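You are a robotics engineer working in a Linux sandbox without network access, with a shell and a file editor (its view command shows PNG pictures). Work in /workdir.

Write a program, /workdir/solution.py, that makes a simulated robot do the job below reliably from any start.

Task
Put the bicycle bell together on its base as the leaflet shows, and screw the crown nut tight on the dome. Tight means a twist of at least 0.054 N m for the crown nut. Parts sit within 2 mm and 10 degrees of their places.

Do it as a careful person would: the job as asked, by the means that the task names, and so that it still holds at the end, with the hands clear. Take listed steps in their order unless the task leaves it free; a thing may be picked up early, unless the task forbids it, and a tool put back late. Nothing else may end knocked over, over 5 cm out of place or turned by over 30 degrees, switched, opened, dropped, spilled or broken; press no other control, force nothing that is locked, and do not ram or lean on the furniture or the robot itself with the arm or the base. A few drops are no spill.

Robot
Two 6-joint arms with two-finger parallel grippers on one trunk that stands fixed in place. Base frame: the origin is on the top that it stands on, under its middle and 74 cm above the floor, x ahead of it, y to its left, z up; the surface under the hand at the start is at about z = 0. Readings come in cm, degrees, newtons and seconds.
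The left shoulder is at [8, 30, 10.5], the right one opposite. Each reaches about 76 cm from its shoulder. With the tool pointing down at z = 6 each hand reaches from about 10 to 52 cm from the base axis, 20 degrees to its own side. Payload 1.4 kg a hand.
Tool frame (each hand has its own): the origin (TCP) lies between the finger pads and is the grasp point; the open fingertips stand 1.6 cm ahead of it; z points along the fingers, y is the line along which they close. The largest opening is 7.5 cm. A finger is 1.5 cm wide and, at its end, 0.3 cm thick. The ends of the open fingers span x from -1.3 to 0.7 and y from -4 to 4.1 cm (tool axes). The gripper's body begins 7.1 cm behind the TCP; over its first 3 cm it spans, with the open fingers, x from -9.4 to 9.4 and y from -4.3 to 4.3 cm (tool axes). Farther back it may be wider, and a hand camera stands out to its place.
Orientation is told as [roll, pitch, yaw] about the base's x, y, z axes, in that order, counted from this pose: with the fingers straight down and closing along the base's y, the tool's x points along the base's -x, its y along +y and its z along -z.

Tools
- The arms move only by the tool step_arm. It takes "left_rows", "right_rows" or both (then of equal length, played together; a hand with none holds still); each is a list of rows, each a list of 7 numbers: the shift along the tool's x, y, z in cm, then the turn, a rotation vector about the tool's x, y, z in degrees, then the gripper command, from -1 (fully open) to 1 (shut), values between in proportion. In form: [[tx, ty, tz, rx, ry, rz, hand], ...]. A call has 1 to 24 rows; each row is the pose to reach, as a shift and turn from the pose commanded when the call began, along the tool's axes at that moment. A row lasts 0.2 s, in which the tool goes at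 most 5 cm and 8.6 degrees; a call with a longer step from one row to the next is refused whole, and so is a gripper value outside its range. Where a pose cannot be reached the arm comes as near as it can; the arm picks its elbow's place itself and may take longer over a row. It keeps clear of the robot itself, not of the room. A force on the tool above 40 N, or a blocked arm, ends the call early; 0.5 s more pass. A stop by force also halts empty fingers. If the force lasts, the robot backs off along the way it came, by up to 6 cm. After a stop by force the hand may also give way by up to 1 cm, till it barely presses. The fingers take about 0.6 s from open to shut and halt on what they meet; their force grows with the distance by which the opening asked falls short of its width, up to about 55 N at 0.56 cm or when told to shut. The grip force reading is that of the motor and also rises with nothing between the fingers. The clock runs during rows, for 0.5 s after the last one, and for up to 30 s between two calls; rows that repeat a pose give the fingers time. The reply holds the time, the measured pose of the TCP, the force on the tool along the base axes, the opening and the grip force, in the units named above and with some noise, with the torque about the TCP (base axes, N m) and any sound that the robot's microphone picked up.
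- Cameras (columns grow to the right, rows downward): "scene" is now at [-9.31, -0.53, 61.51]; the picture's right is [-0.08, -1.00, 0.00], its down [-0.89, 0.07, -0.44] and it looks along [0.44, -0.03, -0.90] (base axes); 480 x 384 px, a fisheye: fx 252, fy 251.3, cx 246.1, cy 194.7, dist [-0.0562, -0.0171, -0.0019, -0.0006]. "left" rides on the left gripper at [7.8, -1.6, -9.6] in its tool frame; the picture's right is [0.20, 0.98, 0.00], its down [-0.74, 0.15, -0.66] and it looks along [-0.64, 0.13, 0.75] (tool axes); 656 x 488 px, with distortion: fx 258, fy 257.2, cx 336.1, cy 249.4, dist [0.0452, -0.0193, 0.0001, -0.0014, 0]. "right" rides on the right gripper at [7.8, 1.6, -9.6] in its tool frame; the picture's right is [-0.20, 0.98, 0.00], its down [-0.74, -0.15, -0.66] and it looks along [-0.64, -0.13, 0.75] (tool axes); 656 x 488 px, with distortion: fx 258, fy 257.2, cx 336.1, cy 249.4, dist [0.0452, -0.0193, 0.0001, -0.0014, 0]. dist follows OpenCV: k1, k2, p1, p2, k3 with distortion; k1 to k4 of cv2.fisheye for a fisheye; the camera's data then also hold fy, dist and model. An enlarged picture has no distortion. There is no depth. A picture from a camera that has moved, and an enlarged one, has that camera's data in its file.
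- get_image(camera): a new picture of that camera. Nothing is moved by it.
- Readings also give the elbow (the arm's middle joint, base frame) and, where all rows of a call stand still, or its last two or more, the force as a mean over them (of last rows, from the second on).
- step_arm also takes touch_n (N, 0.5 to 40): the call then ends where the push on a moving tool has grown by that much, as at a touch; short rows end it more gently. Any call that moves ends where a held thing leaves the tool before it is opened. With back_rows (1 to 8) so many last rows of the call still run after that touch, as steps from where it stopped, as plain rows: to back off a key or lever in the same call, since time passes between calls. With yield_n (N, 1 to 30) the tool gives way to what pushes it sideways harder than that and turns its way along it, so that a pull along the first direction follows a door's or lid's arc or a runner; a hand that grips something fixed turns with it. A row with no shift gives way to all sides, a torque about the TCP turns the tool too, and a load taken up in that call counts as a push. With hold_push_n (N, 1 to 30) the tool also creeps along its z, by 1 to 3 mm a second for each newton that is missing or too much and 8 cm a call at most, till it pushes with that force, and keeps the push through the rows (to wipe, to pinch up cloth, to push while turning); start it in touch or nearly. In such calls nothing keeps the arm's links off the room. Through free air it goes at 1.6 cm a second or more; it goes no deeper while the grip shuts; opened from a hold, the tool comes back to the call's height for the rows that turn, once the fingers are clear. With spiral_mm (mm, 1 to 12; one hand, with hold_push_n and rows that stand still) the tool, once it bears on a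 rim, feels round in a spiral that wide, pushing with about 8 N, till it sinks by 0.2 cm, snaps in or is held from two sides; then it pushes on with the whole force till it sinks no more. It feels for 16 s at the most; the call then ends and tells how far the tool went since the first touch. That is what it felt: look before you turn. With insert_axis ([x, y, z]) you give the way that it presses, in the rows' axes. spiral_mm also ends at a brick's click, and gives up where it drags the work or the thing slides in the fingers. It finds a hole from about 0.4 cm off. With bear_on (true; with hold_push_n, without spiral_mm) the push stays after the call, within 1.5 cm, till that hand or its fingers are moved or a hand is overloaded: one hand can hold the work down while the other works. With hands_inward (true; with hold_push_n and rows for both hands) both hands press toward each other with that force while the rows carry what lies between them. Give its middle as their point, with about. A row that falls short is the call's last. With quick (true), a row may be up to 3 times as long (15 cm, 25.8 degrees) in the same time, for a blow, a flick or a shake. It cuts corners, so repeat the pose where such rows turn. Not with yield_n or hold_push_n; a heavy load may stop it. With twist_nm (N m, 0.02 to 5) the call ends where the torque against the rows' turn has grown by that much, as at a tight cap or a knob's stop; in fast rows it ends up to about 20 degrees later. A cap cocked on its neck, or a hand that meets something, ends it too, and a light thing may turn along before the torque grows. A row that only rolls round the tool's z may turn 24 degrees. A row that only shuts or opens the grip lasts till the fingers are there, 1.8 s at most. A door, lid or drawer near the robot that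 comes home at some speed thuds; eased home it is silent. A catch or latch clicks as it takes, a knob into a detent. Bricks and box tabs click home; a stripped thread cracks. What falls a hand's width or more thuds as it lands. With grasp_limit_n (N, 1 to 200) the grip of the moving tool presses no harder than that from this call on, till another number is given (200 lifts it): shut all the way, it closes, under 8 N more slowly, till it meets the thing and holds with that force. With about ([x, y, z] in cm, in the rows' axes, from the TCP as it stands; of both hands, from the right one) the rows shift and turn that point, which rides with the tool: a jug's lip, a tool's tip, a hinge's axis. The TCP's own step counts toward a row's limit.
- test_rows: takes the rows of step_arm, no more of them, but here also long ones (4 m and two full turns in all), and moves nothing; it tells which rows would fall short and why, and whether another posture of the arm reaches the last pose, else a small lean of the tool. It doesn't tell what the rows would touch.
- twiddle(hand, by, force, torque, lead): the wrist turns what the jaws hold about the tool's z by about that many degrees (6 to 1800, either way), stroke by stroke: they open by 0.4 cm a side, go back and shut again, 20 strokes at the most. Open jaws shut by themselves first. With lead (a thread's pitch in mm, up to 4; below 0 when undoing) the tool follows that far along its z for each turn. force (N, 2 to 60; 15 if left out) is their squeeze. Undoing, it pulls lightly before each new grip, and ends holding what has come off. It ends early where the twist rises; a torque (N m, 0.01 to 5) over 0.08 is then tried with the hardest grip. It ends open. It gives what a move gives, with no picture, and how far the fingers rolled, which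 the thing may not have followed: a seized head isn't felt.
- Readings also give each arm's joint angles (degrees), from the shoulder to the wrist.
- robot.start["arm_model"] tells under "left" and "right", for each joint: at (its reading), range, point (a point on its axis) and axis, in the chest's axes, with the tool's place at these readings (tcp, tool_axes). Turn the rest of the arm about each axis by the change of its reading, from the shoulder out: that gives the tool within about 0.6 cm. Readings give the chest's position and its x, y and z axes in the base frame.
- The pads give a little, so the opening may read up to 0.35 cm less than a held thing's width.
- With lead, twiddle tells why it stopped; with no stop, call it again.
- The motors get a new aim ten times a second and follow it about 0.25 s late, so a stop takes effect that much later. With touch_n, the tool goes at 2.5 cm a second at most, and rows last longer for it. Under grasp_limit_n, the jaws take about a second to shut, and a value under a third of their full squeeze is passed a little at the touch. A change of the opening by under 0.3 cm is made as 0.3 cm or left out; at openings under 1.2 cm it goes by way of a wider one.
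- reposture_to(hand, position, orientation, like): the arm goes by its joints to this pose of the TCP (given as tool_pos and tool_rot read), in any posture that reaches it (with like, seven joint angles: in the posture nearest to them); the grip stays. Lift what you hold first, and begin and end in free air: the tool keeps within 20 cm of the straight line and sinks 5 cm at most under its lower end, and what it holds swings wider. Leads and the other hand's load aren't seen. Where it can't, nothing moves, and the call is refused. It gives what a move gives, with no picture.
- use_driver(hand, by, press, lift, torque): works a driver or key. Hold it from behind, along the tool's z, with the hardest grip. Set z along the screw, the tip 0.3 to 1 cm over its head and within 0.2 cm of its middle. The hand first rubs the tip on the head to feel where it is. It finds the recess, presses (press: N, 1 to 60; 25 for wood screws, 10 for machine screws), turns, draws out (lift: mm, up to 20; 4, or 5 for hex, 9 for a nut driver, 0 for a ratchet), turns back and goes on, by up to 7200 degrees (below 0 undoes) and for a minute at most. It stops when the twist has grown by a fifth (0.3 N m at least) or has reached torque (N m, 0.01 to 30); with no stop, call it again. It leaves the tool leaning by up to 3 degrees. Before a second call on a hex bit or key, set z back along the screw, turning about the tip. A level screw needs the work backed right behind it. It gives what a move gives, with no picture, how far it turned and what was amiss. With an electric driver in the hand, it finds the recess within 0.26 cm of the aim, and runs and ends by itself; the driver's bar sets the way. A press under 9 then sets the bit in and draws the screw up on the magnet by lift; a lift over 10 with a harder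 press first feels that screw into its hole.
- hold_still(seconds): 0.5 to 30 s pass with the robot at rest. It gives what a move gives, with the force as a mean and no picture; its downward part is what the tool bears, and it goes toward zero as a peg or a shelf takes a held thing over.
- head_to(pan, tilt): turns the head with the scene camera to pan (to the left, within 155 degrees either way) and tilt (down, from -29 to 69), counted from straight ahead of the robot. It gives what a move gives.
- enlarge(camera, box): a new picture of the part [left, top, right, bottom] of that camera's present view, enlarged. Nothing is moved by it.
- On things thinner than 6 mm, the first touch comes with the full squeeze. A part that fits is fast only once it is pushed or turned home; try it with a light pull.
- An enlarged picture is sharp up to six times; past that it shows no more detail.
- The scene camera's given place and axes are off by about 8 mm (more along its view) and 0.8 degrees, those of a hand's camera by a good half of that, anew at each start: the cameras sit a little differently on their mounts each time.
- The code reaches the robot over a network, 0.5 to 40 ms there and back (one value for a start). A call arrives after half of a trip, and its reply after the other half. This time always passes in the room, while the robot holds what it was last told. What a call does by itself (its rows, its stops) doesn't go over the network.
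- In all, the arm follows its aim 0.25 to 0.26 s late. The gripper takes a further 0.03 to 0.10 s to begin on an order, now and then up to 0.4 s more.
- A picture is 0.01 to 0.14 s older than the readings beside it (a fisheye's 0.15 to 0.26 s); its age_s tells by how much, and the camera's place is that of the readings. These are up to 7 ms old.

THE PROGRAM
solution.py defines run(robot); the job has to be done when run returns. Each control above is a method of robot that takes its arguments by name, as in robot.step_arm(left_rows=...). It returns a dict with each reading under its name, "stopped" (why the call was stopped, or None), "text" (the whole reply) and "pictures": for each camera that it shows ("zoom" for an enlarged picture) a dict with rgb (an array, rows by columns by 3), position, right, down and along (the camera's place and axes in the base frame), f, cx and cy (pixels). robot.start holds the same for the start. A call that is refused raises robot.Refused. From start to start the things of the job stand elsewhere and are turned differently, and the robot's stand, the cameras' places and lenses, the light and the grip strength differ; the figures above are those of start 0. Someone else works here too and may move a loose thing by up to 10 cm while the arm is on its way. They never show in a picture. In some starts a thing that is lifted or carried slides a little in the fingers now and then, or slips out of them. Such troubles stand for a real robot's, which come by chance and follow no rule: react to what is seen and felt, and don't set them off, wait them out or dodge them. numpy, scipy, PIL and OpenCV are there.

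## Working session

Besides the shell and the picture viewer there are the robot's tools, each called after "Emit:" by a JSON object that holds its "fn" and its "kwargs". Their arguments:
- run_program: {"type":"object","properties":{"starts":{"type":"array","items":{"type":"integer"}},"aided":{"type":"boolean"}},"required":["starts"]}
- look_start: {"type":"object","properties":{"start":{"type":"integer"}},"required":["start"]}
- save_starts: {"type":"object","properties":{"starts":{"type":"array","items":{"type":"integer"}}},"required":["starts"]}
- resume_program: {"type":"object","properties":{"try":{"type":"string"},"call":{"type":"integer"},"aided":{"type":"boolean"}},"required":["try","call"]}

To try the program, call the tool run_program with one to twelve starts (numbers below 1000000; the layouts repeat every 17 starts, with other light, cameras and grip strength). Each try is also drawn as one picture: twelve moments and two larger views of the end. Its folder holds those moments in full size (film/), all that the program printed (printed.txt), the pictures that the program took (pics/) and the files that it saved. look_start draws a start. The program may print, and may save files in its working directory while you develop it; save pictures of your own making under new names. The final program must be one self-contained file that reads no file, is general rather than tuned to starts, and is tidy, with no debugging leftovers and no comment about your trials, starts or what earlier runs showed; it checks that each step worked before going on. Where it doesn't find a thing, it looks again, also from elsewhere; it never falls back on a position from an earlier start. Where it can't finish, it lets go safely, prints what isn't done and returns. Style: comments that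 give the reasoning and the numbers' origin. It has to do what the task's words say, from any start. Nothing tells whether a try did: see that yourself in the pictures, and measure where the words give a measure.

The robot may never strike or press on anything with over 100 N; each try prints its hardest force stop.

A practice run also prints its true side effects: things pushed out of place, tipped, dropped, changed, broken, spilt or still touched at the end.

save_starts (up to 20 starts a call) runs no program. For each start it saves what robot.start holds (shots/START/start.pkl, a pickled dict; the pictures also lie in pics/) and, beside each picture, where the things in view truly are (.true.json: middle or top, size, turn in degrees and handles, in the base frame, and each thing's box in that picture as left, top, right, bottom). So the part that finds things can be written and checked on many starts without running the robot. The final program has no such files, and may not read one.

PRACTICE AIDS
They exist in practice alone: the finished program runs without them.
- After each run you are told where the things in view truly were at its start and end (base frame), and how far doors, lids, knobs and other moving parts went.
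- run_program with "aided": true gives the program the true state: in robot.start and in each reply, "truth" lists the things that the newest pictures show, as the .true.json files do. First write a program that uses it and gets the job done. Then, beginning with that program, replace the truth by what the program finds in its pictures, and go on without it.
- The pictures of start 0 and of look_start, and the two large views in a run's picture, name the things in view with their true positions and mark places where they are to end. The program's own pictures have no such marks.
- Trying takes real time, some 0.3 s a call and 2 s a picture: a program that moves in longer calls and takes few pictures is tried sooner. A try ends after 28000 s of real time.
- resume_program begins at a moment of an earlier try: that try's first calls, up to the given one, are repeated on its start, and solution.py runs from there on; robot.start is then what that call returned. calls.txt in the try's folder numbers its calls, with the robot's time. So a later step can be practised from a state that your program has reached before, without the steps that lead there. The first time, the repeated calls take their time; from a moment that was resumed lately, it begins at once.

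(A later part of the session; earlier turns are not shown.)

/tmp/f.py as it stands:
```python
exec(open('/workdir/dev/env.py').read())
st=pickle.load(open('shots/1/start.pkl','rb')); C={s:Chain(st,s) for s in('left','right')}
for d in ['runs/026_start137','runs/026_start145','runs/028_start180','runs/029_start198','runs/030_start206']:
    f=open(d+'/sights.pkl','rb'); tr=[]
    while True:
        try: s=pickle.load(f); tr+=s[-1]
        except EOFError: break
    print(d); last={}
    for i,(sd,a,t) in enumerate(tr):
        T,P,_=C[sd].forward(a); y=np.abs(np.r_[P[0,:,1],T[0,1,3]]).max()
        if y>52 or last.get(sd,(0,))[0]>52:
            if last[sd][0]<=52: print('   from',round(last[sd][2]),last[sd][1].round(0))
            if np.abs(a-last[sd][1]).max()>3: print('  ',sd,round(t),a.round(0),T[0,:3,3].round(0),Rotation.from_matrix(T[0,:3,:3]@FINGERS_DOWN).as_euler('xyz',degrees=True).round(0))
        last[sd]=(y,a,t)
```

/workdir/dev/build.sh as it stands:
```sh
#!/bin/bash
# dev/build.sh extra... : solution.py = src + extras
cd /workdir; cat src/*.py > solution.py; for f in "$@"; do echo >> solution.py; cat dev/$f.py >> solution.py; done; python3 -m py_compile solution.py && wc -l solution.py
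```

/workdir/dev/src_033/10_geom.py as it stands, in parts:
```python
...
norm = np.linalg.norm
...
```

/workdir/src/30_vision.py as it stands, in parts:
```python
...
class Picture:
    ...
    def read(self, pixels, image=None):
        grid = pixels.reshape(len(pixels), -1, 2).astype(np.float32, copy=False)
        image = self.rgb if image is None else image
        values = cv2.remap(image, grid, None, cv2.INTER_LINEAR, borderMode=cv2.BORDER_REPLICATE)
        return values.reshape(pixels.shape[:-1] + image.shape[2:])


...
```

```bash
cd /workdir; cat dev/fake.py | cut -c1-220
```

```text
# a crude stand-in for the simulator, to shake out logic and planning faults
exec(open('/workdir/dev/env.py').read())
def render(items,cam,f,c,size,rng):
    w,h=size; V=inv(cam); zb=np.full(w*h,0.,np.float32); ids=np.full(w*h,-1); tri=np.concatenate([t for t,_ in items]); col=np.concatenate([np.broadcast_to(k,(len(t),3)) for t,k in items])
    n=unit(np.cross(tri[:,1]-tri[:,0],tri[:,2]-tri[:,0])); col=col*(.55+.5*np.clip(n@unit(np.array([-.4,.3,.85])),-.3,1))[:,None]
    t=apply(V,tri); keep=((np.cross(t[:,1],t[:,2])*t[:,0]).sum(1)<-1e-9)&(t[...,2].min(1)>1); t,col=t[keep],col[keep]
    p=(t[...,:2]/t[...,2:]*f+c); lo=np.maximum(np.ceil(p.min(1)),0).astype(int); hi=np.minimum(np.floor(p.max(1)),(w-1,h-1)).astype(int); ok=(hi>=lo).all(1); t,col,p,lo,hi=[a[ok] for a in(t,col,p,lo,hi)]
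    # scanlines
    rows=hi[:,1]-lo[:,1]+1; k=np.repeat(np.arange(len(t)),rows); y=lo[k,1]+np.arange(len(k))-np.repeat(np.cumsum(rows)-rows,rows)
    a=p[k]; b=np.roll(a,-1,1); dy=b[...,1]-a[...,1]; s=(y[:,None]-a[...,1])/np.where(np.abs(dy)<1e-9,1e-9,dy); x=a[...,0]+s*(b[...,0]-a[...,0]); v=(s>=0)&(s<=1)
    x0=np.maximum(np.ceil(np.where(v,x,1e9).min(1)),0); x1=np.minimum(np.floor(np.where(v,x,-1e9).max(1)),w-1); m=x1>=x0; k,y,x0,x1=k[m],y[m],x0[m].astype(int),x1[m].astype(int)
    cnt=x1-x0+1; j=np.repeat(np.arange(len(k)),cnt); X=x0[j]+np.arange(len(j))-np.repeat(np.cumsum(cnt)-cnt,cnt); K=k[j]; Y=y[j]
    N=np.cross(t[:,1]-t[:,0],t[:,2]-t[:,0]); N/=(N*t[:,0]).sum(1)[:,None]; iz=(N[K,0]*(X-c[0])/f+N[K,1]*(Y-c[1])/f+N[K,2]).astype(np.float32); I=Y*w+X
    np.maximum.at(zb,I,iz); m=iz>=zb[I]; ids[I[m]]=K[m]
    im=np.r_[col,[[105,80,62]]][ids].reshape(h,w,3).astype(np.float32)
    return np.clip(cv2.GaussianBlur(im,(0,0),.9)+rng.normal(0,2,(h,w,1)),0,255).astype(np.uint8)
COL=[(190,45,35),(35,33,30),(235,225,200),(60,90,170),(62,64,68),(215,170,50),(215,170,50),(175,185,200),(200,150,40)]
def marks(solid):
    e=solid.ends[(solid.normals[:,0]==solid.normals[:,1]).all(1)]; nz=solid.normals[(solid.normals[:,0]==solid.normals[:,1]).all(1)][:,0,2]; out=[]
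    for k in range(0,len(e),24):
        r=e[k:k+24]+UP*nz[k]*.004; t=np.concatenate([np.broadcast_to(r[:,0].mean(0),(24,1,3)),r],1); out.append(t if nz[k]>0 else t[:,::-1])
    return np.concatenate(out) if out else np.zeros((0,3,3))
class Sim:
    class Refused(Exception): pass
    def __init__(s,st,seed=0,slips=(),backlash=0.,moves=()):
        s.start=pickle.load(open(f'/workdir/shots/{st}/start.pkl','rb')); s.rng=np.random.default_rng(seed); s.parts=kit(); s.calls=0; s.slips=dict(slips); s.moves=dict(moves); s.backlash=backlash
        TR={}
        for d in SURVEY:
            if int(d.split('start')[1])%17==st: TR.update(pickle.load(open(d+'/survey.pkl','rb'))[1])
        for c in('scene','left','right'):
            for x in json.load(open(f'/workdir/shots/{st}/pics/000_{c}.true.json'))['things']: TR.setdefault(x['name'],x)
        b=TR['bell base']['centre']; s.W=level(b[0],b[1],7.1); s.room=Room(); s.room.board=s.room.bell=s.W; L=TR['bell leaflet']; s.L=level(*L['centre'][:2],0,L['yaw']+90)@level(-9.65,0,0)
        s.T=true_poses(TR,s.W)
        for k,p in enumerate(s.parts):
            if s.T[k] is None: s.T[k]=s.W@level(7,1,-6.2,30); print('made up',p.name)
            if k in(1,4,7,8):
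                if k==8 and st==13: s.T[k]=pose((43.5,8.2,.69),(0,90,0))
                s.T[k]=s.fall(p,s.T[k])
        s.A={}; s.held={}; s.marks=[marks(p.solid) for p in s.parts]; s.seated=set(); s.roll=0; s.worst={}
        for side in('left','right'):
            a=Arm(s,side); a.state=s.rng.normal(0,1,24)*a.SPREAD*.6*np.r_[np.ones(6),np.zeros(18)]; a.link=a.angles.copy(); a.mount=a.mount@pose(s.rng.normal(0,.2,3),s.rng.normal(0,.3,3)); s.A[side]=a
        s.herr=pose(s.rng.normal(0,.5,3),s.rng.normal(0,.45,3)); s.head=s.start['pictures']['scene']; s.log=print
        s.static={'base':apply(s.W,BASE.dots(.15)),'leaflet':apply(s.L,LEAFLET.dots(1.)),'mast':MAST.dots(1.)}
    def fall(s,p,T):
        c=apply(T,p.middle); T=swung(T,c,lean_of(p,T)); cm=apply(T,p.dots.mean(0))
        turns=np.array([(*t,0) for l in range(1,37,2) for t in circle(l,n=36)]+[(0,0,0)]); d=(apply(T,p.dots[::2])-cm)@Rotation.from_rotvec(-turns,degrees=True).as_matrix()
        hs=(s.room.bearer(d+cm)-d[...,2]).max(1); k=hs.argmin(); return shifted(swung(T,cm,turns[k]),UP*(hs[k]-cm[2]))
    def tool(s,side): a=s.A[side]; return a.poses_at(a.link)[0]
    def reply(s,stopped=None,text=''):
        r=dict(stopped=stopped,text=text); s.calls+=1
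        for side,a in s.A.items():
            r[side+'_tool_pos']=a.reading[:3,3].round(2); r[side+'_tool_rot']=Rotation.from_matrix(a.reading[:3,:3]@FINGERS_DOWN).as_euler('xyz',degrees=True).round(1)
            r[side+'_joint angles']=np.insert(a.angles,2,0).round(1); r[side+'_gripper_width']=a.width; r[side+'_ft_force']=np.zeros(3); r[side+'_ft_torque']=np.array([0,0,.15 if s.held.get(side,(0,))[0]==8 and 8 in s.se
        for k in [k for k,(n,d) in s.moves.items() if s.calls>=n]:
            s.T[k]=s.fall(s.parts[k],shifted(s.T[k],s.moves.pop(k)[1])); s.log('SIM moved',k)
        return r
    def seat(s,k):
        J=type('J',(),dict(parts=s.parts,bell=s.W,places=dict(zip(s.parts,s.T))))(); return Job.seat_of(J,s.parts[k])
    def step_arm(s,left_rows=None,right_rows=None,**o):
        side='left' if left_rows else 'right'; rows=np.array(left_rows or right_rows); a=s.A[side]; base=a.aim; prev=base; assert len(rows)<=24
        for r in rows:
            T=base@pose(r[:3],r[3:6]); d=offset(prev,T); prev=T
            if norm(d[:3])>5 or norm(d[3:])>8.6: raise s.Refused(f'step too long {d}')
        text=''
        for r in rows:
            T=base@pose(r[:3],r[3:6]); ang=a.chain.inverse(T,a.angles[None])[0]
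            if a.chain.leeway(ang)<0: text='out of reach'; s.log('SIM out of reach',ang); break
            a.aim=T; a.angles=ang+s.rng.normal(0,.02,6); a.reading=a.chain.forward(a.angles)[0][0]; gap=np.r_[s.backlash,0,0,0,0,0]/2; a.link=np.clip(a.link,a.angles-gap,a.angles+gap)
            tool=s.tool(side); want=(1-r[6])*3.75
            if side in s.held:
                k,H=s.held[side]
                if not(k==8 and s.engaged8()): s.T[k]=tool@H
                if want>a.width+.1: del s.held[side]; s.release(k)
                elif k in s.slips and s.T[k][2,3]>6 and s.slips[k]:
                    how=s.slips[k].pop(0); p=s.parts[k]; del s.held[side]; a.width=0.; a.aim=a.reading
                    while True:
                        spot=apply(s.W,(s.rng.uniform(-14,8),s.rng.uniform(-20,20),-6))
                        if norm(spot-s.W[:3,3]+UP*6)>8 and all(norm(spot[:2]-X[:2,3])>5 for X in s.T): break
                    s.T[k]=s.fall(p,shifted(p.lying(p.rests[how%len(p.rests)],[s.rng.uniform(0,360)])[0],spot)) if how>=0 else s.W@level(0,0,.62)@level(.3,1.2,0,40)
                    s.log('SIM slip',p.name,s.T[k][:3,3],tilt_of(s.T[k])); return s.reply('slipped','the thing left the hand')
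            if side not in s.held:
                if want<a.width:
                    for k,p in enumerate(s.parts):
                        d=apply(inv(tool)@s.T[k],p.dots); m=(d[:,2]<TIP)&(d[:,0]<FRONT)&(d[:,0]>np.interp(d[:,2],FINGER[:,0],FINGER[:,1]))&(np.abs(d[:,1])<a.width/2+.05)&(d[:,2]>-3)
                        if m.sum()>2 and want<np.ptp(d[m,1]) and (k==8 or 8 not in s.seated) and (k==8 or not s.engaged8()):
                            y=(d[m,1].max()+d[m,1].min())/2; H=shifted(inv(tool)@s.T[k],(0,-y,0)); s.held[side]=(k,H); want=np.ptp(d[m,1])-.08
                            if k!=8: s.seated.discard(k)
                            break
                a.width=want
            things=dict(s.static,**{p.name:apply(T,p.dots[::2]) for k,(p,T) in enumerate(zip(s.parts,s.T)) if s.held.get(side,(-1,))[0]!=k}); o_=s.A['left' if side=='right' else 'right']
            things['other']=apply(s.tool(o_.side),BODYDOTS)
            for n,d in things.items():
                d=d[norm(d-tool[:3,3],axis=1)<23]; g=hand_gap(apply(inv(tool),d),a.width,a.width).min(initial=9)
                if g<-.08 and g<s.worst.get((side,n,s.calls//8),0): s.worst[side,n,s.calls//8]=g
            g=s.room.headroom(tool[None],a.width)[0]
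            if g<-.05: s.worst[side,'floor',s.calls//8]=g
        return s.reply(None,text)
    def test_rows(s,left_rows=None,right_rows=None):
        side='left' if left_rows else 'right'; rows=np.array(left_rows or right_rows); a=s.A[side]; assert len(rows)<=24
        ang=[a.angles]
        for r in rows: ang.append(a.chain.inverse(a.aim@pose(r[:3],r[3:6]),np.nan_to_num(ang[-1])[None])[0])
        ang=np.array(ang[1:]); bad=np.nonzero(a.chain.leeway(ang)<0)[0]
        return dict(text=f'rows {bad} would fall short: joint {ang[max(bad[0]-1,0)].round()} {ang[bad[0]].round()} {ang[-1].round()}' if len(bad) else 'all fine')
    def engaged8(s): d=offset(s.seat(8),s.T[8]); return norm(d[:2])<.15 and d[2]<.45
    def release(s,k):
        p=s.parts[k]; S=p.like(min([s.seat(j) for j in ((5,6) if k in(5,6) else (k,))],key=lambda X:norm(X[:3,3]-s.T[k][:3,3])),s.T[k]); m=apply(S,p.holes)-apply(s.T[k],p.holes)
        if k==8 and s.engaged8(): return
        if norm(m[:,:2],axis=1).max()<.12 and -m[:,2].min()<p.rise: s.T[k]=S@level(0,0,0,yaw_of(inv(S)@s.T[k])*(len(p.holes)==1)); s.seated.add(k); s.log('SIM seated',p.name,m.round(2).tolist(),'call',s.calls)
        else:
            h=apply(s.T[k],p.dots)[:,2].min(); t=tilt_of(s.T[k]); s.T[k]=s.fall(p,s.T[k] if norm(m[0,:2])>6 else shifted(s.T[k],(-9,0,0))); s.log('SIM released',p.name,f'from {h-apply(s.T[k],p.dots)[:,2].min():.1f} tilt 
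    def twiddle(s,hand,by,**o):
        a=s.A[hand]; s.held.pop(hand,None); d=offset(s.seat(8),s.T[8]); z=max(0,d[2]-.14); s.T[8]=shifted(s.seat(8),UP*z); a.width=2.2; a.aim=a.reading
        if z==0: s.seated.add(8)
        return s.reply('twist' if z==0 else None,'fingers rolled: 720')
    def hold_still(s,seconds): return s.reply()
    def head_to(s,pan,tilt):
        R=rotmat((0,0,pan))@rotmat((0,tilt,0))@np.array([[0,0,1],[-1,0,0],[0,-1,0.]]); s.head=dict(s.head,position=np.array([-8.5,0,61.8]),right=R[:,0],down=R[:,1],along=R[:,2]); return s.reply()
    def get_image(s,camera): return dict(s.reply(),pictures={camera:s.head})
    def enlarge(s,camera,box):
        L=s.head if camera=='scene' else s.start['pictures'][camera]; cam=camera_pose(L)@s.herr if camera=='scene' else s.tool(camera)@s.A[camera].mount
        K=np.array([[L['f'],0,L['cx']],[0,L['fy'],L['cy']],[0,0,1.]]); l,t,r,b=box; pts=np.array([[[l,(t+b)/2],[r,(t+b)/2],[(l+r)/2,t],[(l+r)/2,b]]],float)
        u=(cv2.fisheye.undistortPoints if camera=='scene' else cv2.undistortPoints)(pts,K,L['dist']).reshape(-1,2); size=(480,480) if camera=='scene' else (656,489)
        f=size[0]/(u[1,0]-u[0,0]); c=np.array(size)/2-f*np.array([u[:2,0].mean(),u[2:,1].mean()])
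        bt=BASE.triangles; plinth=(bt[...,2].max(1)<-.5)&((bt[...,2].max(1)<-3.5)|((np.abs(np.abs(bt[...,1])-3.6).max(1)<.61)))
        items=[(apply(s.W,bt[plinth]),(55,80,115)),(apply(s.W,bt[~plinth]),(200,205,210)),(apply(s.W,BOARD.triangles[:24]),(190,150,103)),(apply(s.W,BOARD.triangles[24:]),(130,95,60)),(apply(s.L,LEAFLET.triangles),(240,2
        for p,T,k,m in zip(s.parts,s.T,COL,s.marks): items+=[(apply(T,p.solid.triangles),k),(apply(T,m),(15,12,10) if k[0]>70 else (120,120,120))]
        for side,a in s.A.items():
            items.append((apply(s.tool(side),fingers(a.width).triangles),(48,45,45)))
            if camera!=side: items.append((a.solid(a.link).triangles[len(fingers(1).triangles):],(60,58,58)))
        return dict(s.reply(),pictures={'zoom':dict(rgb=render(items,cam,f,c,size,s.rng),f=f,cx=c[0],cy=c[1])})
BODYDOTS=(block(*BODY[0])+block(*BODY[1])+fingers(7.5)).dots(1.5)
if __name__=='__main__':
    import ast; st=int(sys.argv[1]); kw=ast.literal_eval(sys.argv[2]) if len(sys.argv)>2 else {}
    d=f'/workdir/fk/{st}{kw.pop("tag","")}'; os.system(f'rm -rf {d}; mkdir -p {d}'); os.chdir(d); exec(open('/workdir/dev/x3.py').read())
    ribs_show=lambda *a:1.
    S=Sim(st,**kw); S.log=lambda *a:(log(*a),print(*a) if 'seated' not in a[0] else 0); t0=time.time(); run(S)
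    print(st,'seated',sorted(S.seated),'calls',S.calls,'time',round(time.time()-t0),'touch',[(k,round(float(v),2)) for k,v in S.worst.items()])
```

```bash
cd /workdir; python3 - <<'EOF'
s=open('dev/fake.py').read()
s=s.replace("elif k in s.slips and s.T[k][2,3]>6 and s.slips[k]:","elif k in s.slips and s.T[k][2,3]>6 and s.slips[k] and (s.slips[k][0]<100 or norm((s.T[k]-s.W)[:2,3])<4):")
s=s.replace("how=s.slips[k].pop(0); p=","how=s.slips[k].pop(0); how=how-100 if how>=100 else how; p=")
open('dev/fake.py','w').write(s)
EOF
(OMP_NUM_THREADS=1 timeout 560 python3 dev/fake.py 3 "{'seed':1,'slips':{6:[100]}}" > fk_3.txt 2>&1 & OMP_NUM_THREADS=1 timeout 560 python3 dev/fake.py 16 "{'seed':2,'slips':{5:[100],6:[-1]}}" > fk_16.txt 2>&1; wait); cat fk_3.txt fk_16.txt | cut -c1-300; grep -E "inspect|PLAN|FINAL|UNSEATED|TROUBLE|SIM" fk/3/log.txt | cut -c1-170 | tail -30
```

```text
SIM slip second striker ring [ 15.78 -21.58   0.  ] 0.0
At the first striker ring: the right hand stopped short (slipped).
The crown nut is tight: the wrist felt 0.13 N m.
The bell is put together.
3 seated [0, 1, 2, 3, 4, 5, 6, 7, 8] calls 651 time 205 touch [(('right', 'floor', 15), -0.34), (('right', 'floor', 48), -0.36)]
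FINAL double gear [-0.   -0.   -0.   -0.37  0.2  -0.  ] 0.7046766593255002
#113 t0 c64 inspect keeper link 2.04 t0 sup 0.98 n 375 [ 0.06  0.03 -0.01 -0.01  0.01 -0.23]
PLAN keeper link right m3.32 sl0.0 pl1.40 as0.00 [27.89  6.63  1.7 ] t0 [ 0.  0. 90.] [ 0.  0. 49.] [0.   0.   0.04]
SIM seated keeper link [[-0.0, 0.01, -0.13], [-0.0, 0.0, -0.13]] call 240
FINAL keeper link [-0.    0.    0.    0.09  0.05  0.02] 0.9745453659417536
#144 t0 c78 inspect rotor arm 1.89 t0 sup 0.88 n 372 [ 0.01  0.05 -0.02 -0.02 -0.01 73.75]
PLAN rotor arm right m3.36 sl0.0 pl1.40 as0.00 [16.46 -2.62  0.01] t0 [-0.  0. 74.] [ 0.  0. 90.] [0.   0.   0.85]
SIM seated rotor arm [[-0.01, -0.01, -0.2]] call 302
FINAL rotor arm [-0.   -0.    0.   -0.04  0.04  0.02] 0.794353136068083
#185 t0 c90 inspect first striker ring 1.51 t0 sup 0.82 n 365 [-0.03 -0.    0.06 -0.    0.   10.64]
PLAN first striker ring right m3.59 sl0.0 pl1.05 as0.00 [ 22.6  -15.32   1.67] t0 [ 0. -5. 86.] [ 0. -5. 90.] [ 0.02  0.   -0.04]
SIM slip second striker ring [ 15.78 -21.58   0.  ] 0.0
TROUBLE first striker ring the right hand stopped short (slipped)
#196 t0 c109 inspect first striker ring 0.01 t100 sup 0.47 n 111 [ -0.4    0.34  -0.72  79.18 -67.24 -46.6 ]
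#199 t0 c116 inspect first striker ring 1.51 t0 sup 0.83 n 359 [ 0.06 -0.04 -0.02  0.01  0.01  6.7 ]
#212 t0 c130 inspect first striker ring 1.21 t0 sup 0.72 n 365 [-0.08 -0.01 -0.02 -0.01  0.01  4.89]
PLAN first striker ring right m3.26 sl0.0 pl1.40 as0.00 [ 16.54 -21.41   0.  ] t0 [ 0.  0. 35.] [  0.   0. 120.] [0.   0.   0.06]
SIM seated second striker ring [[-0.03, -0.01, -0.39]] call 404
FINAL first striker ring [ 0.   -0.   -0.   -0.23 -0.13  0.  ] 0.7644710752169724
#243 t0 c154 inspect second striker ring 1.51 t0 sup 0.82 n 365 [-0.02 -0.01  0.08 -0.01 -0.    9.35]
PLAN second striker ring right m3.69 sl0.0 pl1.05 as0.00 [ 22.62 -10.34   1.68] t0 [  0.   0. 114.] [ 0.  0. 90.] [ 0.    0.   -0.04]
SIM seated first striker ring [[-0.01, -0.05, -0.19]] call 451
FINAL second striker ring [ 0.   -0.    0.   -0.19 -0.1  -0.  ] 0.7634352876832926
#275 t0 c177 inspect bell dome 1.78 t0 sup 0.99 n 375 [-0.05 -0.   -0.03 -0.01  0.01  1.98]
PLAN bell dome right m3.76 sl0.0 pl1.40 as0.00 [ 29.55 -22.79   0.03] t0 [ 0.  0. 32.] [  0.   0. 120.] [0.   0.   0.17]
SIM seated bell dome [[0.02, -0.0, -0.13]] call 514
FINAL bell dome [-0.01  0.   -0.   -0.11 -0.2  -0.  ] 0.9148723148290923
#315 t0 c189 inspect crown nut 1.19 t0 sup 0.76 n 375 [ 0.14  0.04 -0.02  0.01 -0.01  6.96]
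PLAN crown nut left m3.37 sl0.0 pl1.40 as0.00 [36.24 19.21  0.03] t0 [ 0. -0.  7.] [   0.    0. -135.] [0.   0.   0.17]
FINAL crown nut [ 0.    0.01  0.    0.04 -0.   -0.  ] 0.8773403059421316
```

```bash
cd /workdir; grep -E "inspect|PLAN|FINAL|UNSEATED|TROUBLE|SIM" fk/16/log.txt | cut -c1-190 | tail -50; tail -5 fk/16/log.txt | cut -c1-200
```

```text
SIM slip first striker ring [28.53 12.29  0.9 ] 1.7075472925031877e-06
TROUBLE first striker ring the left hand stopped short (slipped)
#196 t0 c112 inspect first striker ring 0.03 t90 sup 0.56 n 174 [ -0.37  -0.99   0.8   89.33 -26.19 -46.08]
#199 t0 c122 inspect first striker ring 1.58 t0 sup 0.86 n 360 [ 0.1   0.05 -0.02  0.    0.   -0.12]
#212 t0 c139 inspect first striker ring 1.46 t0 sup 0.80 n 366 [-0.01  0.01  0.    0.    0.   10.95]
PLAN first striker ring left m3.19 sl0.0 pl0.70 as0.00 [28.63 12.96  0.91] t0 [ 0.  0. 41.] [  0.   0. -90.] [0.   0.   0.06]
SIM seated first striker ring [[-0.0, -0.0, -0.28]] call 410
FINAL first striker ring [ 0.    0.   -0.   -0.21 -0.12  0.  ] 0.6839060905540187
#243 t0 c162 inspect second striker ring 1.50 t0 sup 0.82 n 366 [ 0.05  0.02  0.01 -0.01 -0.01 10.69]
PLAN second striker ring right m3.63 sl0.0 pl0.93 as0.00 [16.85 -9.77  1.68] t0 [ -0.  -5. 116.] [-0. -5. 90.] [ 0.02  0.   -0.04]
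SIM slip second striker ring [23.3   4.2   7.72] 0.0
TROUBLE second striker ring the right hand stopped short (slipped)
#253 t0 c179 inspect second striker ring -0.01 t90 sup 0.37 n 199 [ -1.61  -2.54   1.15  67.28 -76.57 -82.76]
#256 t0 c193 inspect second striker ring 0.44 t32 sup 0.61 n 209 [-0.44  0.01  1.11  2.17 31.95  4.94]
#259 t0 c208 inspect second striker ring 0.09 t0 sup 0.38 n 337 [-1.15 -0.43  1.19  0.03 -0.03 11.69]
#262 t0 c212 inspect second striker ring 1.05 t0 sup 0.86 n 170 [0.37 1.1  0.2  0.01 0.01 1.25]
PLAN second striker ring left m0.13 sl0.25 pl0.43 as-0.13 [23.39  4.88  7.72] t0 [ -0.  -5. -74.] [  0.  -5. -90.] [ 0.01 -0.14  0.06]
TROUBLE second striker ring the fingers missed the second striker ring
SIM seated lever spring [[-0.08, -0.01, 0.01], [-0.08, -0.01, 0.01]] call 506
PLAN second striker ring right m0.10 sl0.25 pl0.16 as0.00 [23.39  4.88  7.71] t1 [ -1.  -5. 121.] [-0. -5. 90.] [0.01 0.   0.06]
TROUBLE second striker ring the second striker ring isn't in the fingers as it was
SIM released lever spring from -0.2 tilt 1 -> 9
#297 t0 c252 inspect second striker ring 0.00 t85 sup 0.40 n 292 [  0.41  -0.16   1.25  40.2  -84.24 -73.74]
#300 t0 c266 inspect second striker ring 0.27 t0 sup 0.44 n 358 [  -0.64    0.29    1.35   -0.01    0.01 -111.68]
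#303 t0 c278 inspect second striker ring 0.20 t17 sup 0.95 n 39 [  0.3    1.34  -0.07 -15.18  -7.31   2.58]
#306 t0 c287 inspect second striker ring 0.99 t0 sup 0.85 n 140 [ 0.04 -0.18  0.36 -0.    0.01  4.25]
PLAN second striker ring right m0.20 sl0.25 pl0.43 as0.13 [23.39  4.88  7.71] t1 [  0.  -6. 109.] [-0. -5. 90.] [ 0.02  0.14 -0.04]
TROUBLE second striker ring the second striker ring isn't in the fingers as it was
SIM released rotor arm from -0.4 tilt 1 -> 0
#327 t0 c318 inspect second striker ring 0.02 t95 sup 0.49 n 292 [ -0.66   1.4   -0.92  90.2  -31.11  -0.75]
#330 t0 c329 inspect second striker ring 0.09 t0 sup 0.38 n 336 [-0.29 -0.85  1.17  0.03 -0.01 13.33]
#333 t0 c335 inspect second striker ring 1.16 t0 sup 0.92 n 171 [ 0.37  1.1   0.2  -0.    0.03 14.9 ]
PLAN second striker ring left m0.12 sl0.25 pl0.43 as-0.13 [23.39  4.88  7.72] t0 [  0.  -5. -75.] [  0.  -5. -90.] [ 0.01 -0.14  0.06]
SIM released first striker ring from 7.9 tilt 0 -> 0
FINAL second striker ring [ -0.3    0.1   -0.67 -10.41  -1.25  -0.  ] 0.5767009590562333
TROUBLE second striker ring the second striker ring doesn't sit in its place
#376 t0 c367 inspect second striker ring 0.06 t100 sup 0.62 n 292 [ -0.9    1.74   1.89  18.45 112.85  81.56]
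#379 t0 c383 inspect second striker ring 0.23 t0 sup 0.42 n 360 [-0.65 -0.27  1.35  0.01  0.01 11.8 ]
#382 t0 c389 inspect second striker ring 1.58 t0 sup 0.83 n 366 [ 0.07  0.01 -0.02  0.   -0.    4.2 ]
UNSEATED lever spring
UNSEATED rotor arm
UNSEATED first striker ring
#400 t0 c418 inspect lever spring 0.02 t132 sup 0.74 n 87 [  1.48   1.36  -0.14  95.48 -91.73  -3.57]
#402 t0 c437 inspect lever spring 0.78 t9 sup 0.72 n 355 [-0.    0.06 -0.03  7.81  5.57 67.44]
PLAN lever spring right m1.40 sl0.0 pl1.40 as0.00 [26.08 -7.9   0.93] t9 [ 3.  0. 68.] TURN [ 0.   -0.02  0.12]
SIM released lever spring from 0.5 tilt 0 -> 11
#412 t0 c509 inspect lever spring 0.30 t97 sup 0.56 n 336 [ -0.69   0.92   0.06  96.75 -13.09 -17.46]
#414 t0 c521 inspect lever spring 0.31 t115 sup 0.59 n 341 [  0.32  -1.55  -1.98  26.52 141.97  90.66]
#416 t0 c544 inspect lever spring 0.02 t30 sup 0.56 n 147 [ -2.51   0.47  -0.27 -29.78   4.63   3.81]
#418 t0 c556 inspect lever spring 0.15 t15 sup 0.46 n 247 [  0.16  -0.41   0.89 -14.1  -10.44  97.79]
#415 t0 c531 orient right sup 0.84 n 273 [ 0.   -0.01  0.    0.01 -0.03 -0.07]
#416 t0 c544 inspect lever spring 0.02 t30 sup 0.56 n 147 [ -2.51   0.47  -0.27 -29.78   4.63   3.81]
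#417 t0 c544 orient right sup 0.85 n 265 [ 0.01 -0.   -0.    0.03  0.04 -0.06]
#418 t0 c556 inspect lever spring 0.15 t15 sup 0.46 n 247 [  0.16  -0.41   0.89 -14.1  -10.44  97.79]
#419 t0 c556 orient left sup 0.80 n 254 [-0.   -0.02 -0.02 -0.04  0.09 -0.03]
```

```bash
cd /workdir; dev/build.sh x3; cp -r src dev/src_034; df -h /workdir | tail -1
```

```text
2751 solution.py
/dev/vda        252G   15G   67G  19% /
```

Emit:
{"fn": "run_program", "kwargs": {"starts": [241,242,254,256,258,260,263,264,265,266,268,271]}}

```text
start 241: the program ran to its end; ended at 1347 s after 1269 calls; force stops 0; side effects: none; picture: runs/034_start241/film.png
truly, at the start (base frame, cm): thumb lever middle [33.7, 11.5, 2.2], turned -90.0 degrees; rotor arm middle [15.6, -2.8, 1.0], turned 74.0 degrees; bell dome middle [28.8, -22.9, 1.1], turned -7.0 degrees; crown nut middle [35.3, 19.1, 0.5], turned -52.0 degrees; bell leaflet middle [52.4, 10.3, 13.3], turned -93.0 degrees; bell base middle [28.0, -2.0, 5.7], turned -90.0 degrees; bell board middle [28.0, -2.0, 1.0], turned -90.0 degrees
truly, at the end (base frame, cm): thumb lever middle [26.0, -1.9, 7.6], turned -91.0 degrees; bell dome middle [28.2, -1.9, 8.6], turned -18.0 degrees; crown nut middle [28.2, -1.9, 10.2], turned 79.0 degrees; bell base middle [28.2, -1.9, 5.6], turned -91.0 degrees; bell board middle [28.1, -2.0, 1.0], turned -90.0 degrees; bell leaflet middle [52.4, 10.3, 13.3], turned -93.0 degrees; inner tube box middle [39.0, 75.0, -4.8], turned -97.0 degrees
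At the bell dome: the bell dome isn't where it was seen.
The crown nut is tight: the wrist felt 0.16 N m.
The bell is put together.

start 242: the program ran to its end; ended at 1496 s after 1282 calls; force stops 0; side effects: none; picture: runs/034_start242/film.png
truly, at the start (base frame, cm): thumb lever middle [38.7, 11.5, 2.2], turned -90.0 degrees; lever spring middle [41.7, 17.0, 0.3], turned -139.0 degrees; rotor arm middle [17.6, -3.7, 1.0], turned 156.0 degrees; bell dome middle [41.3, -0.4, 2.0], turned 96.0 degrees; crown nut middle [40.9, -14.5, 1.4], turned 45.0 degrees; bell leaflet middle [59.0, -8.7, 13.3], turned -92.0 degrees; bell base middle [33.0, -2.0, 5.6], turned -90.0 degrees; bell board middle [33.0, -2.0, 1.0], turned -90.0 degrees
truly, at the end (base frame, cm): thumb lever middle [30.8, -1.9, 7.6], turned -92.0 degrees; lever spring middle [33.0, -0.7, 7.7], turned -173.0 degrees; bell dome middle [32.9, -1.9, 8.5], turned 140.0 degrees; crown nut middle [32.9, -1.9, 10.2], turned -88.0 degrees; bell base middle [32.9, -1.9, 5.6], turned -91.0 degrees; bell board middle [32.9, -2.0, 1.0], turned -90.0 degrees
At the first striker ring: the right hand stopped short (stopped in row 14 (right hand): the held thing left the tool; the commanded pose is now the measured one).
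The crown nut is tight: the wrist felt 0.12 N m.
The bell is put together.

start 254: the program ran to its end; ended at 1411 s after 1329 calls; force stops 0; side effects: none; picture: runs/034_start254/film.png
truly, at the start (base frame, cm): thumb lever middle [28.7, 16.5, 2.2], turned -90.0 degrees; rotor arm middle [6.8, -4.6, 1.0], turned -90.0 degrees; bell dome middle [28.0, -20.0, 1.1], turned -133.0 degrees; crown nut middle [32.0, -8.6, 1.4], turned -66.0 degrees; bell leaflet middle [45.0, -3.0, 13.3], turned -91.0 degrees; bell base middle [23.0, 3.0, 5.7], turned -90.0 degrees; bell board middle [23.0, 3.0, 1.0], turned -90.0 degrees
truly, at the end (base frame, cm): thumb lever middle [20.9, 3.0, 7.6], turned -90.0 degrees; bell dome middle [23.0, 3.0, 8.6], turned -102.0 degrees; crown nut middle [23.0, 3.0, 10.2], turned 116.0 degrees; bell base middle [23.0, 3.0, 5.6], turned -91.0 degrees; bell board middle [23.0, 3.0, 1.0], turned -90.0 degrees; bell leaflet middle [45.0, -3.0, 13.3], turned -91.0 degrees
At the crown nut: the nut doesn't go further down.
The crown nut is tight: the wrist felt 0.15 N m.
The bell is put together.

start 256: the program ran to its end; ended at 1230 s after 1067 calls; force stops 0; side effects: none; picture: runs/034_start256/film.png
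truly, at the start (base frame, cm): thumb lever middle [33.7, 6.5, 2.2], turned -90.0 degrees; lever spring middle [35.7, -12.1, 1.2], turned 63.0 degrees; rotor arm middle [14.1, -6.1, 1.0], turned 70.0 degrees; bell dome middle [33.1, -24.3, 1.8], turned -106.0 degrees; bell leaflet middle [54.3, -9.0, 13.3], turned -81.0 degrees; bell base middle [28.0, -7.0, 5.7], turned -90.0 degrees; bell board middle [28.0, -7.0, 1.0], turned -90.0 degrees; inner tube box middle [39.0, 70.0, -4.8], turned -97.0 degrees
truly, at the end (base frame, cm): thumb lever middle [26.0, -6.9, 7.6], turned -91.0 degrees; bell dome middle [28.1, -6.9, 8.6], turned -25.0 degrees; crown nut middle [28.1, -6.9, 10.2], turned -156.0 degrees; bell base middle [28.1, -6.9, 5.6], turned -91.0 degrees; bell board middle [28.0, -7.0, 1.0], turned -90.0 degrees; inner tube box middle [39.0, 70.0, -4.8], turned -97.0 degrees; bell leaflet middle [54.3, -9.0, 13.3], turned -81.0 degrees
At the crown nut: the nut doesn't go further down.
The crown nut is tight: the wrist felt 0.11 N m.
The bell is put together.

start 258: the program ran to its end; ended at 1097 s after 967 calls; force stops 0; side effects: none; picture: runs/034_start258/film.png
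truly, at the start (base frame, cm): thumb lever middle [33.7, 11.5, 2.2], turned -90.0 degrees; rotor arm middle [15.6, -2.8, 1.0], turned 74.0 degrees; bell dome middle [28.8, -22.9, 1.1], turned -7.0 degrees; crown nut middle [35.3, 19.1, 0.5], turned -52.0 degrees; bell leaflet middle [52.4, 10.3, 13.3], turned -93.0 degrees; bell base middle [28.0, -2.0, 5.7], turned -90.0 degrees; bell board middle [28.0, -2.0, 1.0], turned -90.0 degrees
truly, at the end (base frame, cm): thumb lever middle [26.0, -2.0, 7.6], turned -91.0 degrees; bell dome middle [28.1, -2.0, 8.6], turned 6.0 degrees; crown nut middle [28.1, -2.0, 10.2], turned 81.0 degrees; bell base middle [28.1, -2.0, 5.6], turned -91.0 degrees; bell board middle [28.0, -2.0, 1.0], turned -90.0 degrees; bell leaflet middle [52.4, 10.3, 13.3], turned -93.0 degrees; inner tube box middle [39.0, 75.0, -4.8], turned -97.0 degrees
The crown nut is tight: the wrist felt 0.10 N m.
The bell is put together.

start 260: the program ran to its end; ended at 1389 s after 1214 calls; force stops 0; side effects: none; picture: runs/034_start260/film.png
truly, at the start (base frame, cm): rotor arm middle [22.0, -7.1, 1.0], turned -135.0 degrees; bell dome middle [31.0, -31.9, 1.1], turned 55.0 degrees; crown nut middle [36.1, 8.6, 0.5], turned -165.0 degrees; bell base middle [33.0, -12.0, 5.7], turned -90.0 degrees; bell board middle [33.0, -12.0, 1.0], turned -90.0 degrees; bell leaflet middle [58.8, -5.1, 13.3], turned -95.0 degrees; inner tube box middle [44.0, 65.0, -4.8], turned -97.0 degrees
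truly, at the end (base frame, cm): thumb lever middle [30.8, -11.8, 7.6], turned -92.0 degrees; bell dome middle [32.9, -11.8, 8.5], turned 149.0 degrees; crown nut middle [32.9, -11.8, 10.2], turned -41.0 degrees; bell base middle [32.9, -11.8, 5.6], turned -92.0 degrees; bell board middle [33.0, -11.9, 1.0], turned -90.0 degrees; inner tube box middle [44.0, 65.0, -4.8], turned -97.0 degrees; inner tube box middle [44.0, 74.5, -4.8], turned -90.0 degrees
The crown nut is tight: the wrist felt 0.10 N m.
At the crown nut: the crown nut doesn't sit in its place.
The bell is put together.

start 263: the program ran to its end; ended at 1074 s after 952 calls; force stops 0; side effects: none; picture: runs/034_start263/film.png
truly, at the start (base frame, cm): thumb lever middle [28.7, 1.5, 2.2], turned -90.0 degrees; rotor arm middle [16.4, -12.9, 1.9], turned -117.0 degrees; bell dome middle [23.8, -30.5, 1.6], turned 77.0 degrees; bell base middle [23.0, -12.0, 5.7], turned -90.0 degrees; bell board middle [23.0, -12.0, 1.0], turned -90.0 degrees; bell leaflet middle [48.2, -2.2, 13.3], turned -93.0 degrees; inner tube box middle [34.0, 65.0, -4.8], turned -97.0 degrees
truly, at the end (base frame, cm): thumb lever middle [20.9, -12.0, 7.6], turned -90.0 degrees; bell dome middle [23.0, -11.9, 8.6], turned -135.0 degrees; crown nut middle [23.0, -11.9, 10.2], turned -123.0 degrees; bell base middle [23.0, -11.9, 5.6], turned -91.0 degrees; bell board middle [23.0, -12.0, 1.0], turned -90.0 degrees; inner tube box middle [34.0, 65.0, -4.8], turned -97.0 degrees; bell leaflet middle [48.2, -2.2, 13.3], turned -93.0 degrees
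At the second striker ring: the fingers don't get around the second striker ring.
The crown nut is tight: the wrist felt 0.12 N m.
The bell is put together.

start 264: the program ran to its end; ended at 1095 s after 887 calls; force stops 0; side effects: none; picture: runs/034_start264/film.png
truly, at the start (base frame, cm): thumb lever middle [33.7, 6.5, 2.2], turned -90.0 degrees; lever spring middle [38.8, 7.7, 0.3], turned 74.0 degrees; rotor arm middle [20.7, -10.2, 1.9], turned -64.0 degrees; bell dome middle [29.2, -17.8, 2.0], turned 12.0 degrees; crown nut middle [36.3, -29.8, 0.5], turned -20.0 degrees; bell leaflet middle [52.8, -11.4, 13.3], turned -87.0 degrees; bell base middle [28.0, -7.0, 5.7], turned -90.0 degrees; bell board middle [28.0, -7.0, 1.0], turned -90.0 degrees; inner tube box middle [39.0, 70.0, -4.8], turned -97.0 degrees
truly, at the end (base frame, cm): thumb lever middle [25.8, -7.0, 7.6], turned -91.0 degrees; lever spring middle [28.0, -5.7, 7.7], turned -170.0 degrees; bell dome middle [27.9, -7.0, 8.6], turned 113.0 degrees; crown nut middle [27.9, -7.0, 10.2], turned 146.0 degrees; bell base middle [27.9, -7.0, 5.6], turned -90.0 degrees; bell board middle [28.0, -7.0, 1.0], turned -90.0 degrees; inner tube box middle [39.0, 70.0, -4.8], turned -97.0 degrees; bell leaflet middle [52.8, -11.4, 13.3], turned -87.0 degrees
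The crown nut is tight: the wrist felt 0.13 N m.
The bell is put together.

start 265: the program ran to its end; ended at 1852 s after 1593 calls; force stops 0; side effects: none; picture: runs/034_start265/film.png
truly, at the start (base frame, cm): thumb lever middle [33.7, 6.5, 2.2], turned -90.0 degrees; lever spring middle [38.8, -17.6, 0.9], turned 148.0 degrees; rotor arm middle [14.6, 4.5, 1.0], turned 157.0 degrees; bell dome middle [31.8, -29.8, 1.1], turned -12.0 degrees; bell leaflet middle [51.8, -12.6, 13.3], turned -93.0 degrees; bell base middle [28.0, -7.0, 5.7], turned -90.0 degrees; bell board middle [28.0, -7.0, 1.0], turned -90.0 degrees; inner tube box middle [39.0, 70.0, -4.8], turned -97.0 degrees
truly, at the end (base frame, cm): thumb lever middle [25.9, -6.9, 7.6], turned -90.0 degrees; bell dome middle [28.1, -6.9, 8.5], turned 82.0 degrees; crown nut middle [28.1, -6.9, 10.2], turned 108.0 degrees; bell base middle [28.1, -6.9, 5.6], turned -92.0 degrees; bell board middle [28.0, -7.0, 1.0], turned -90.0 degrees; bell leaflet middle [51.8, -12.6, 13.3], turned -93.0 degrees; inner tube box middle [39.0, 70.0, -4.8], turned -97.0 degrees
As no hand can take the lever spring as it lies, it is drawn aside.
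As no hand can take the lever spring as it lies, it is drawn aside.
At the lever spring: the lever spring isn't where it was seen.
At the lever spring: the lever spring isn't where it was seen.
As no hand can take the lever spring as it lies, it is drawn aside.
As no hand can take the lever spring as it lies, it is drawn aside.
At the bell dome: the right hand stopped short (stopped in row 13 (right hand): the held thing left the tool; the commanded pose is now the measured one).
The crown nut is tight: the wrist felt 0.11 N m.
The bell is put together.

start 266: the program ran to its end; ended at 1316 s after 1028 calls; force stops 0; side effects: none; picture: runs/034_start266/film.png
truly, at the start (base frame, cm): thumb lever middle [38.7, 16.5, 2.2], turned -90.0 degrees; lever spring middle [36.8, -14.9, 0.8], turned 104.0 degrees; rotor arm middle [19.2, 5.6, 1.0], turned -121.0 degrees; bell dome middle [38.5, -8.5, 2.0], turned -90.0 degrees; crown nut middle [32.2, 24.9, 0.5], turned 154.0 degrees; bell base middle [33.0, 3.0, 5.7], turned -90.0 degrees; bell board middle [33.0, 3.0, 1.0], turned -90.0 degrees; bell leaflet middle [58.4, -0.1, 13.3], turned -79.0 degrees
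truly, at the end (base frame, cm): thumb lever middle [30.8, 3.0, 7.6], turned -88.0 degrees; bell dome middle [33.0, 3.0, 8.6], turned -15.0 degrees; crown nut middle [33.0, 3.0, 10.2], turned -137.0 degrees; bell base middle [33.0, 3.0, 5.6], turned -91.0 degrees; bell board middle [33.0, 3.0, 1.0], turned -90.0 degrees
The crown nut is tight: the wrist felt 0.12 N m.
The bell is put together.

start 268: the program ran to its end; ended at 1235 s after 1056 calls; force stops 0; side effects: none; picture: runs/034_start268/film.png
truly, at the start (base frame, cm): thumb lever middle [38.7, 11.5, 2.2], turned -90.0 degrees; lever spring middle [31.8, 17.2, 0.3], turned 1.0 degrees; rotor arm middle [20.2, -1.7, 1.0], turned 3.0 degrees; bell dome middle [32.9, -13.0, 2.0], turned 65.0 degrees; crown nut middle [44.0, 8.2, 0.7], turned 91.0 degrees; bell leaflet middle [58.1, -8.0, 13.3], turned -88.0 degrees; bell base middle [33.0, -2.0, 5.7], turned -90.0 degrees; bell board middle [33.0, -2.0, 1.0], turned -90.0 degrees
truly, at the end (base frame, cm): thumb lever middle [30.9, -1.9, 7.6], turned -91.0 degrees; lever spring middle [33.0, -0.7, 7.7], turned 8.0 degrees; bell dome middle [33.0, -1.9, 8.6], turned -125.0 degrees; crown nut middle [33.0, -1.9, 10.2], turned 116.0 degrees; bell base middle [33.0, -1.9, 5.6], turned -90.0 degrees; bell board middle [33.0, -2.0, 1.0], turned -90.0 degrees; inner tube box middle [44.0, 75.0, -4.8], turned -97.0 degrees
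At the bell dome: the right hand stopped short (stopped in row 7 (right hand): the held thing left the tool; the commanded pose is now the measured one).
The crown nut is tight: the wrist felt 0.13 N m.
The bell is put together.

start 271: the program ran to its end; ended at 1168 s after 1020 calls; force stops 0; side effects: none; picture: runs/034_start271/film.png
truly, at the start (base frame, cm): rotor arm middle [6.8, -4.6, 1.0], turned -90.0 degrees; bell dome middle [28.0, -20.0, 1.1], turned -133.0 degrees; crown nut middle [32.0, -8.6, 1.4], turned -66.0 degrees; bell leaflet middle [45.0, -3.0, 13.3], turned -91.0 degrees; bell base middle [23.0, 3.0, 5.7], turned -90.0 degrees; bell board middle [23.0, 3.0, 1.0], turned -90.0 degrees
truly, at the end (base frame, cm): thumb lever middle [20.9, 3.1, 7.6], turned -91.0 degrees; bell dome middle [23.0, 3.1, 8.6], turned -92.0 degrees; crown nut middle [23.0, 3.1, 10.2], turned 2.0 degrees; bell base middle [23.0, 3.1, 5.6], turned -91.0 degrees; bell board middle [23.0, 3.0, 1.0], turned -90.0 degrees; bell leaflet middle [45.0, -3.0, 13.3], turned -91.0 degrees
At the double gear: the left hand stopped short (stopped in row 1 (left hand): the held thing left the tool; the commanded pose is now the measured one).
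At the crown nut: the crown nut isn't where it was seen.
The crown nut is tight: the wrist felt 0.12 N m.
The bell is put together.
```

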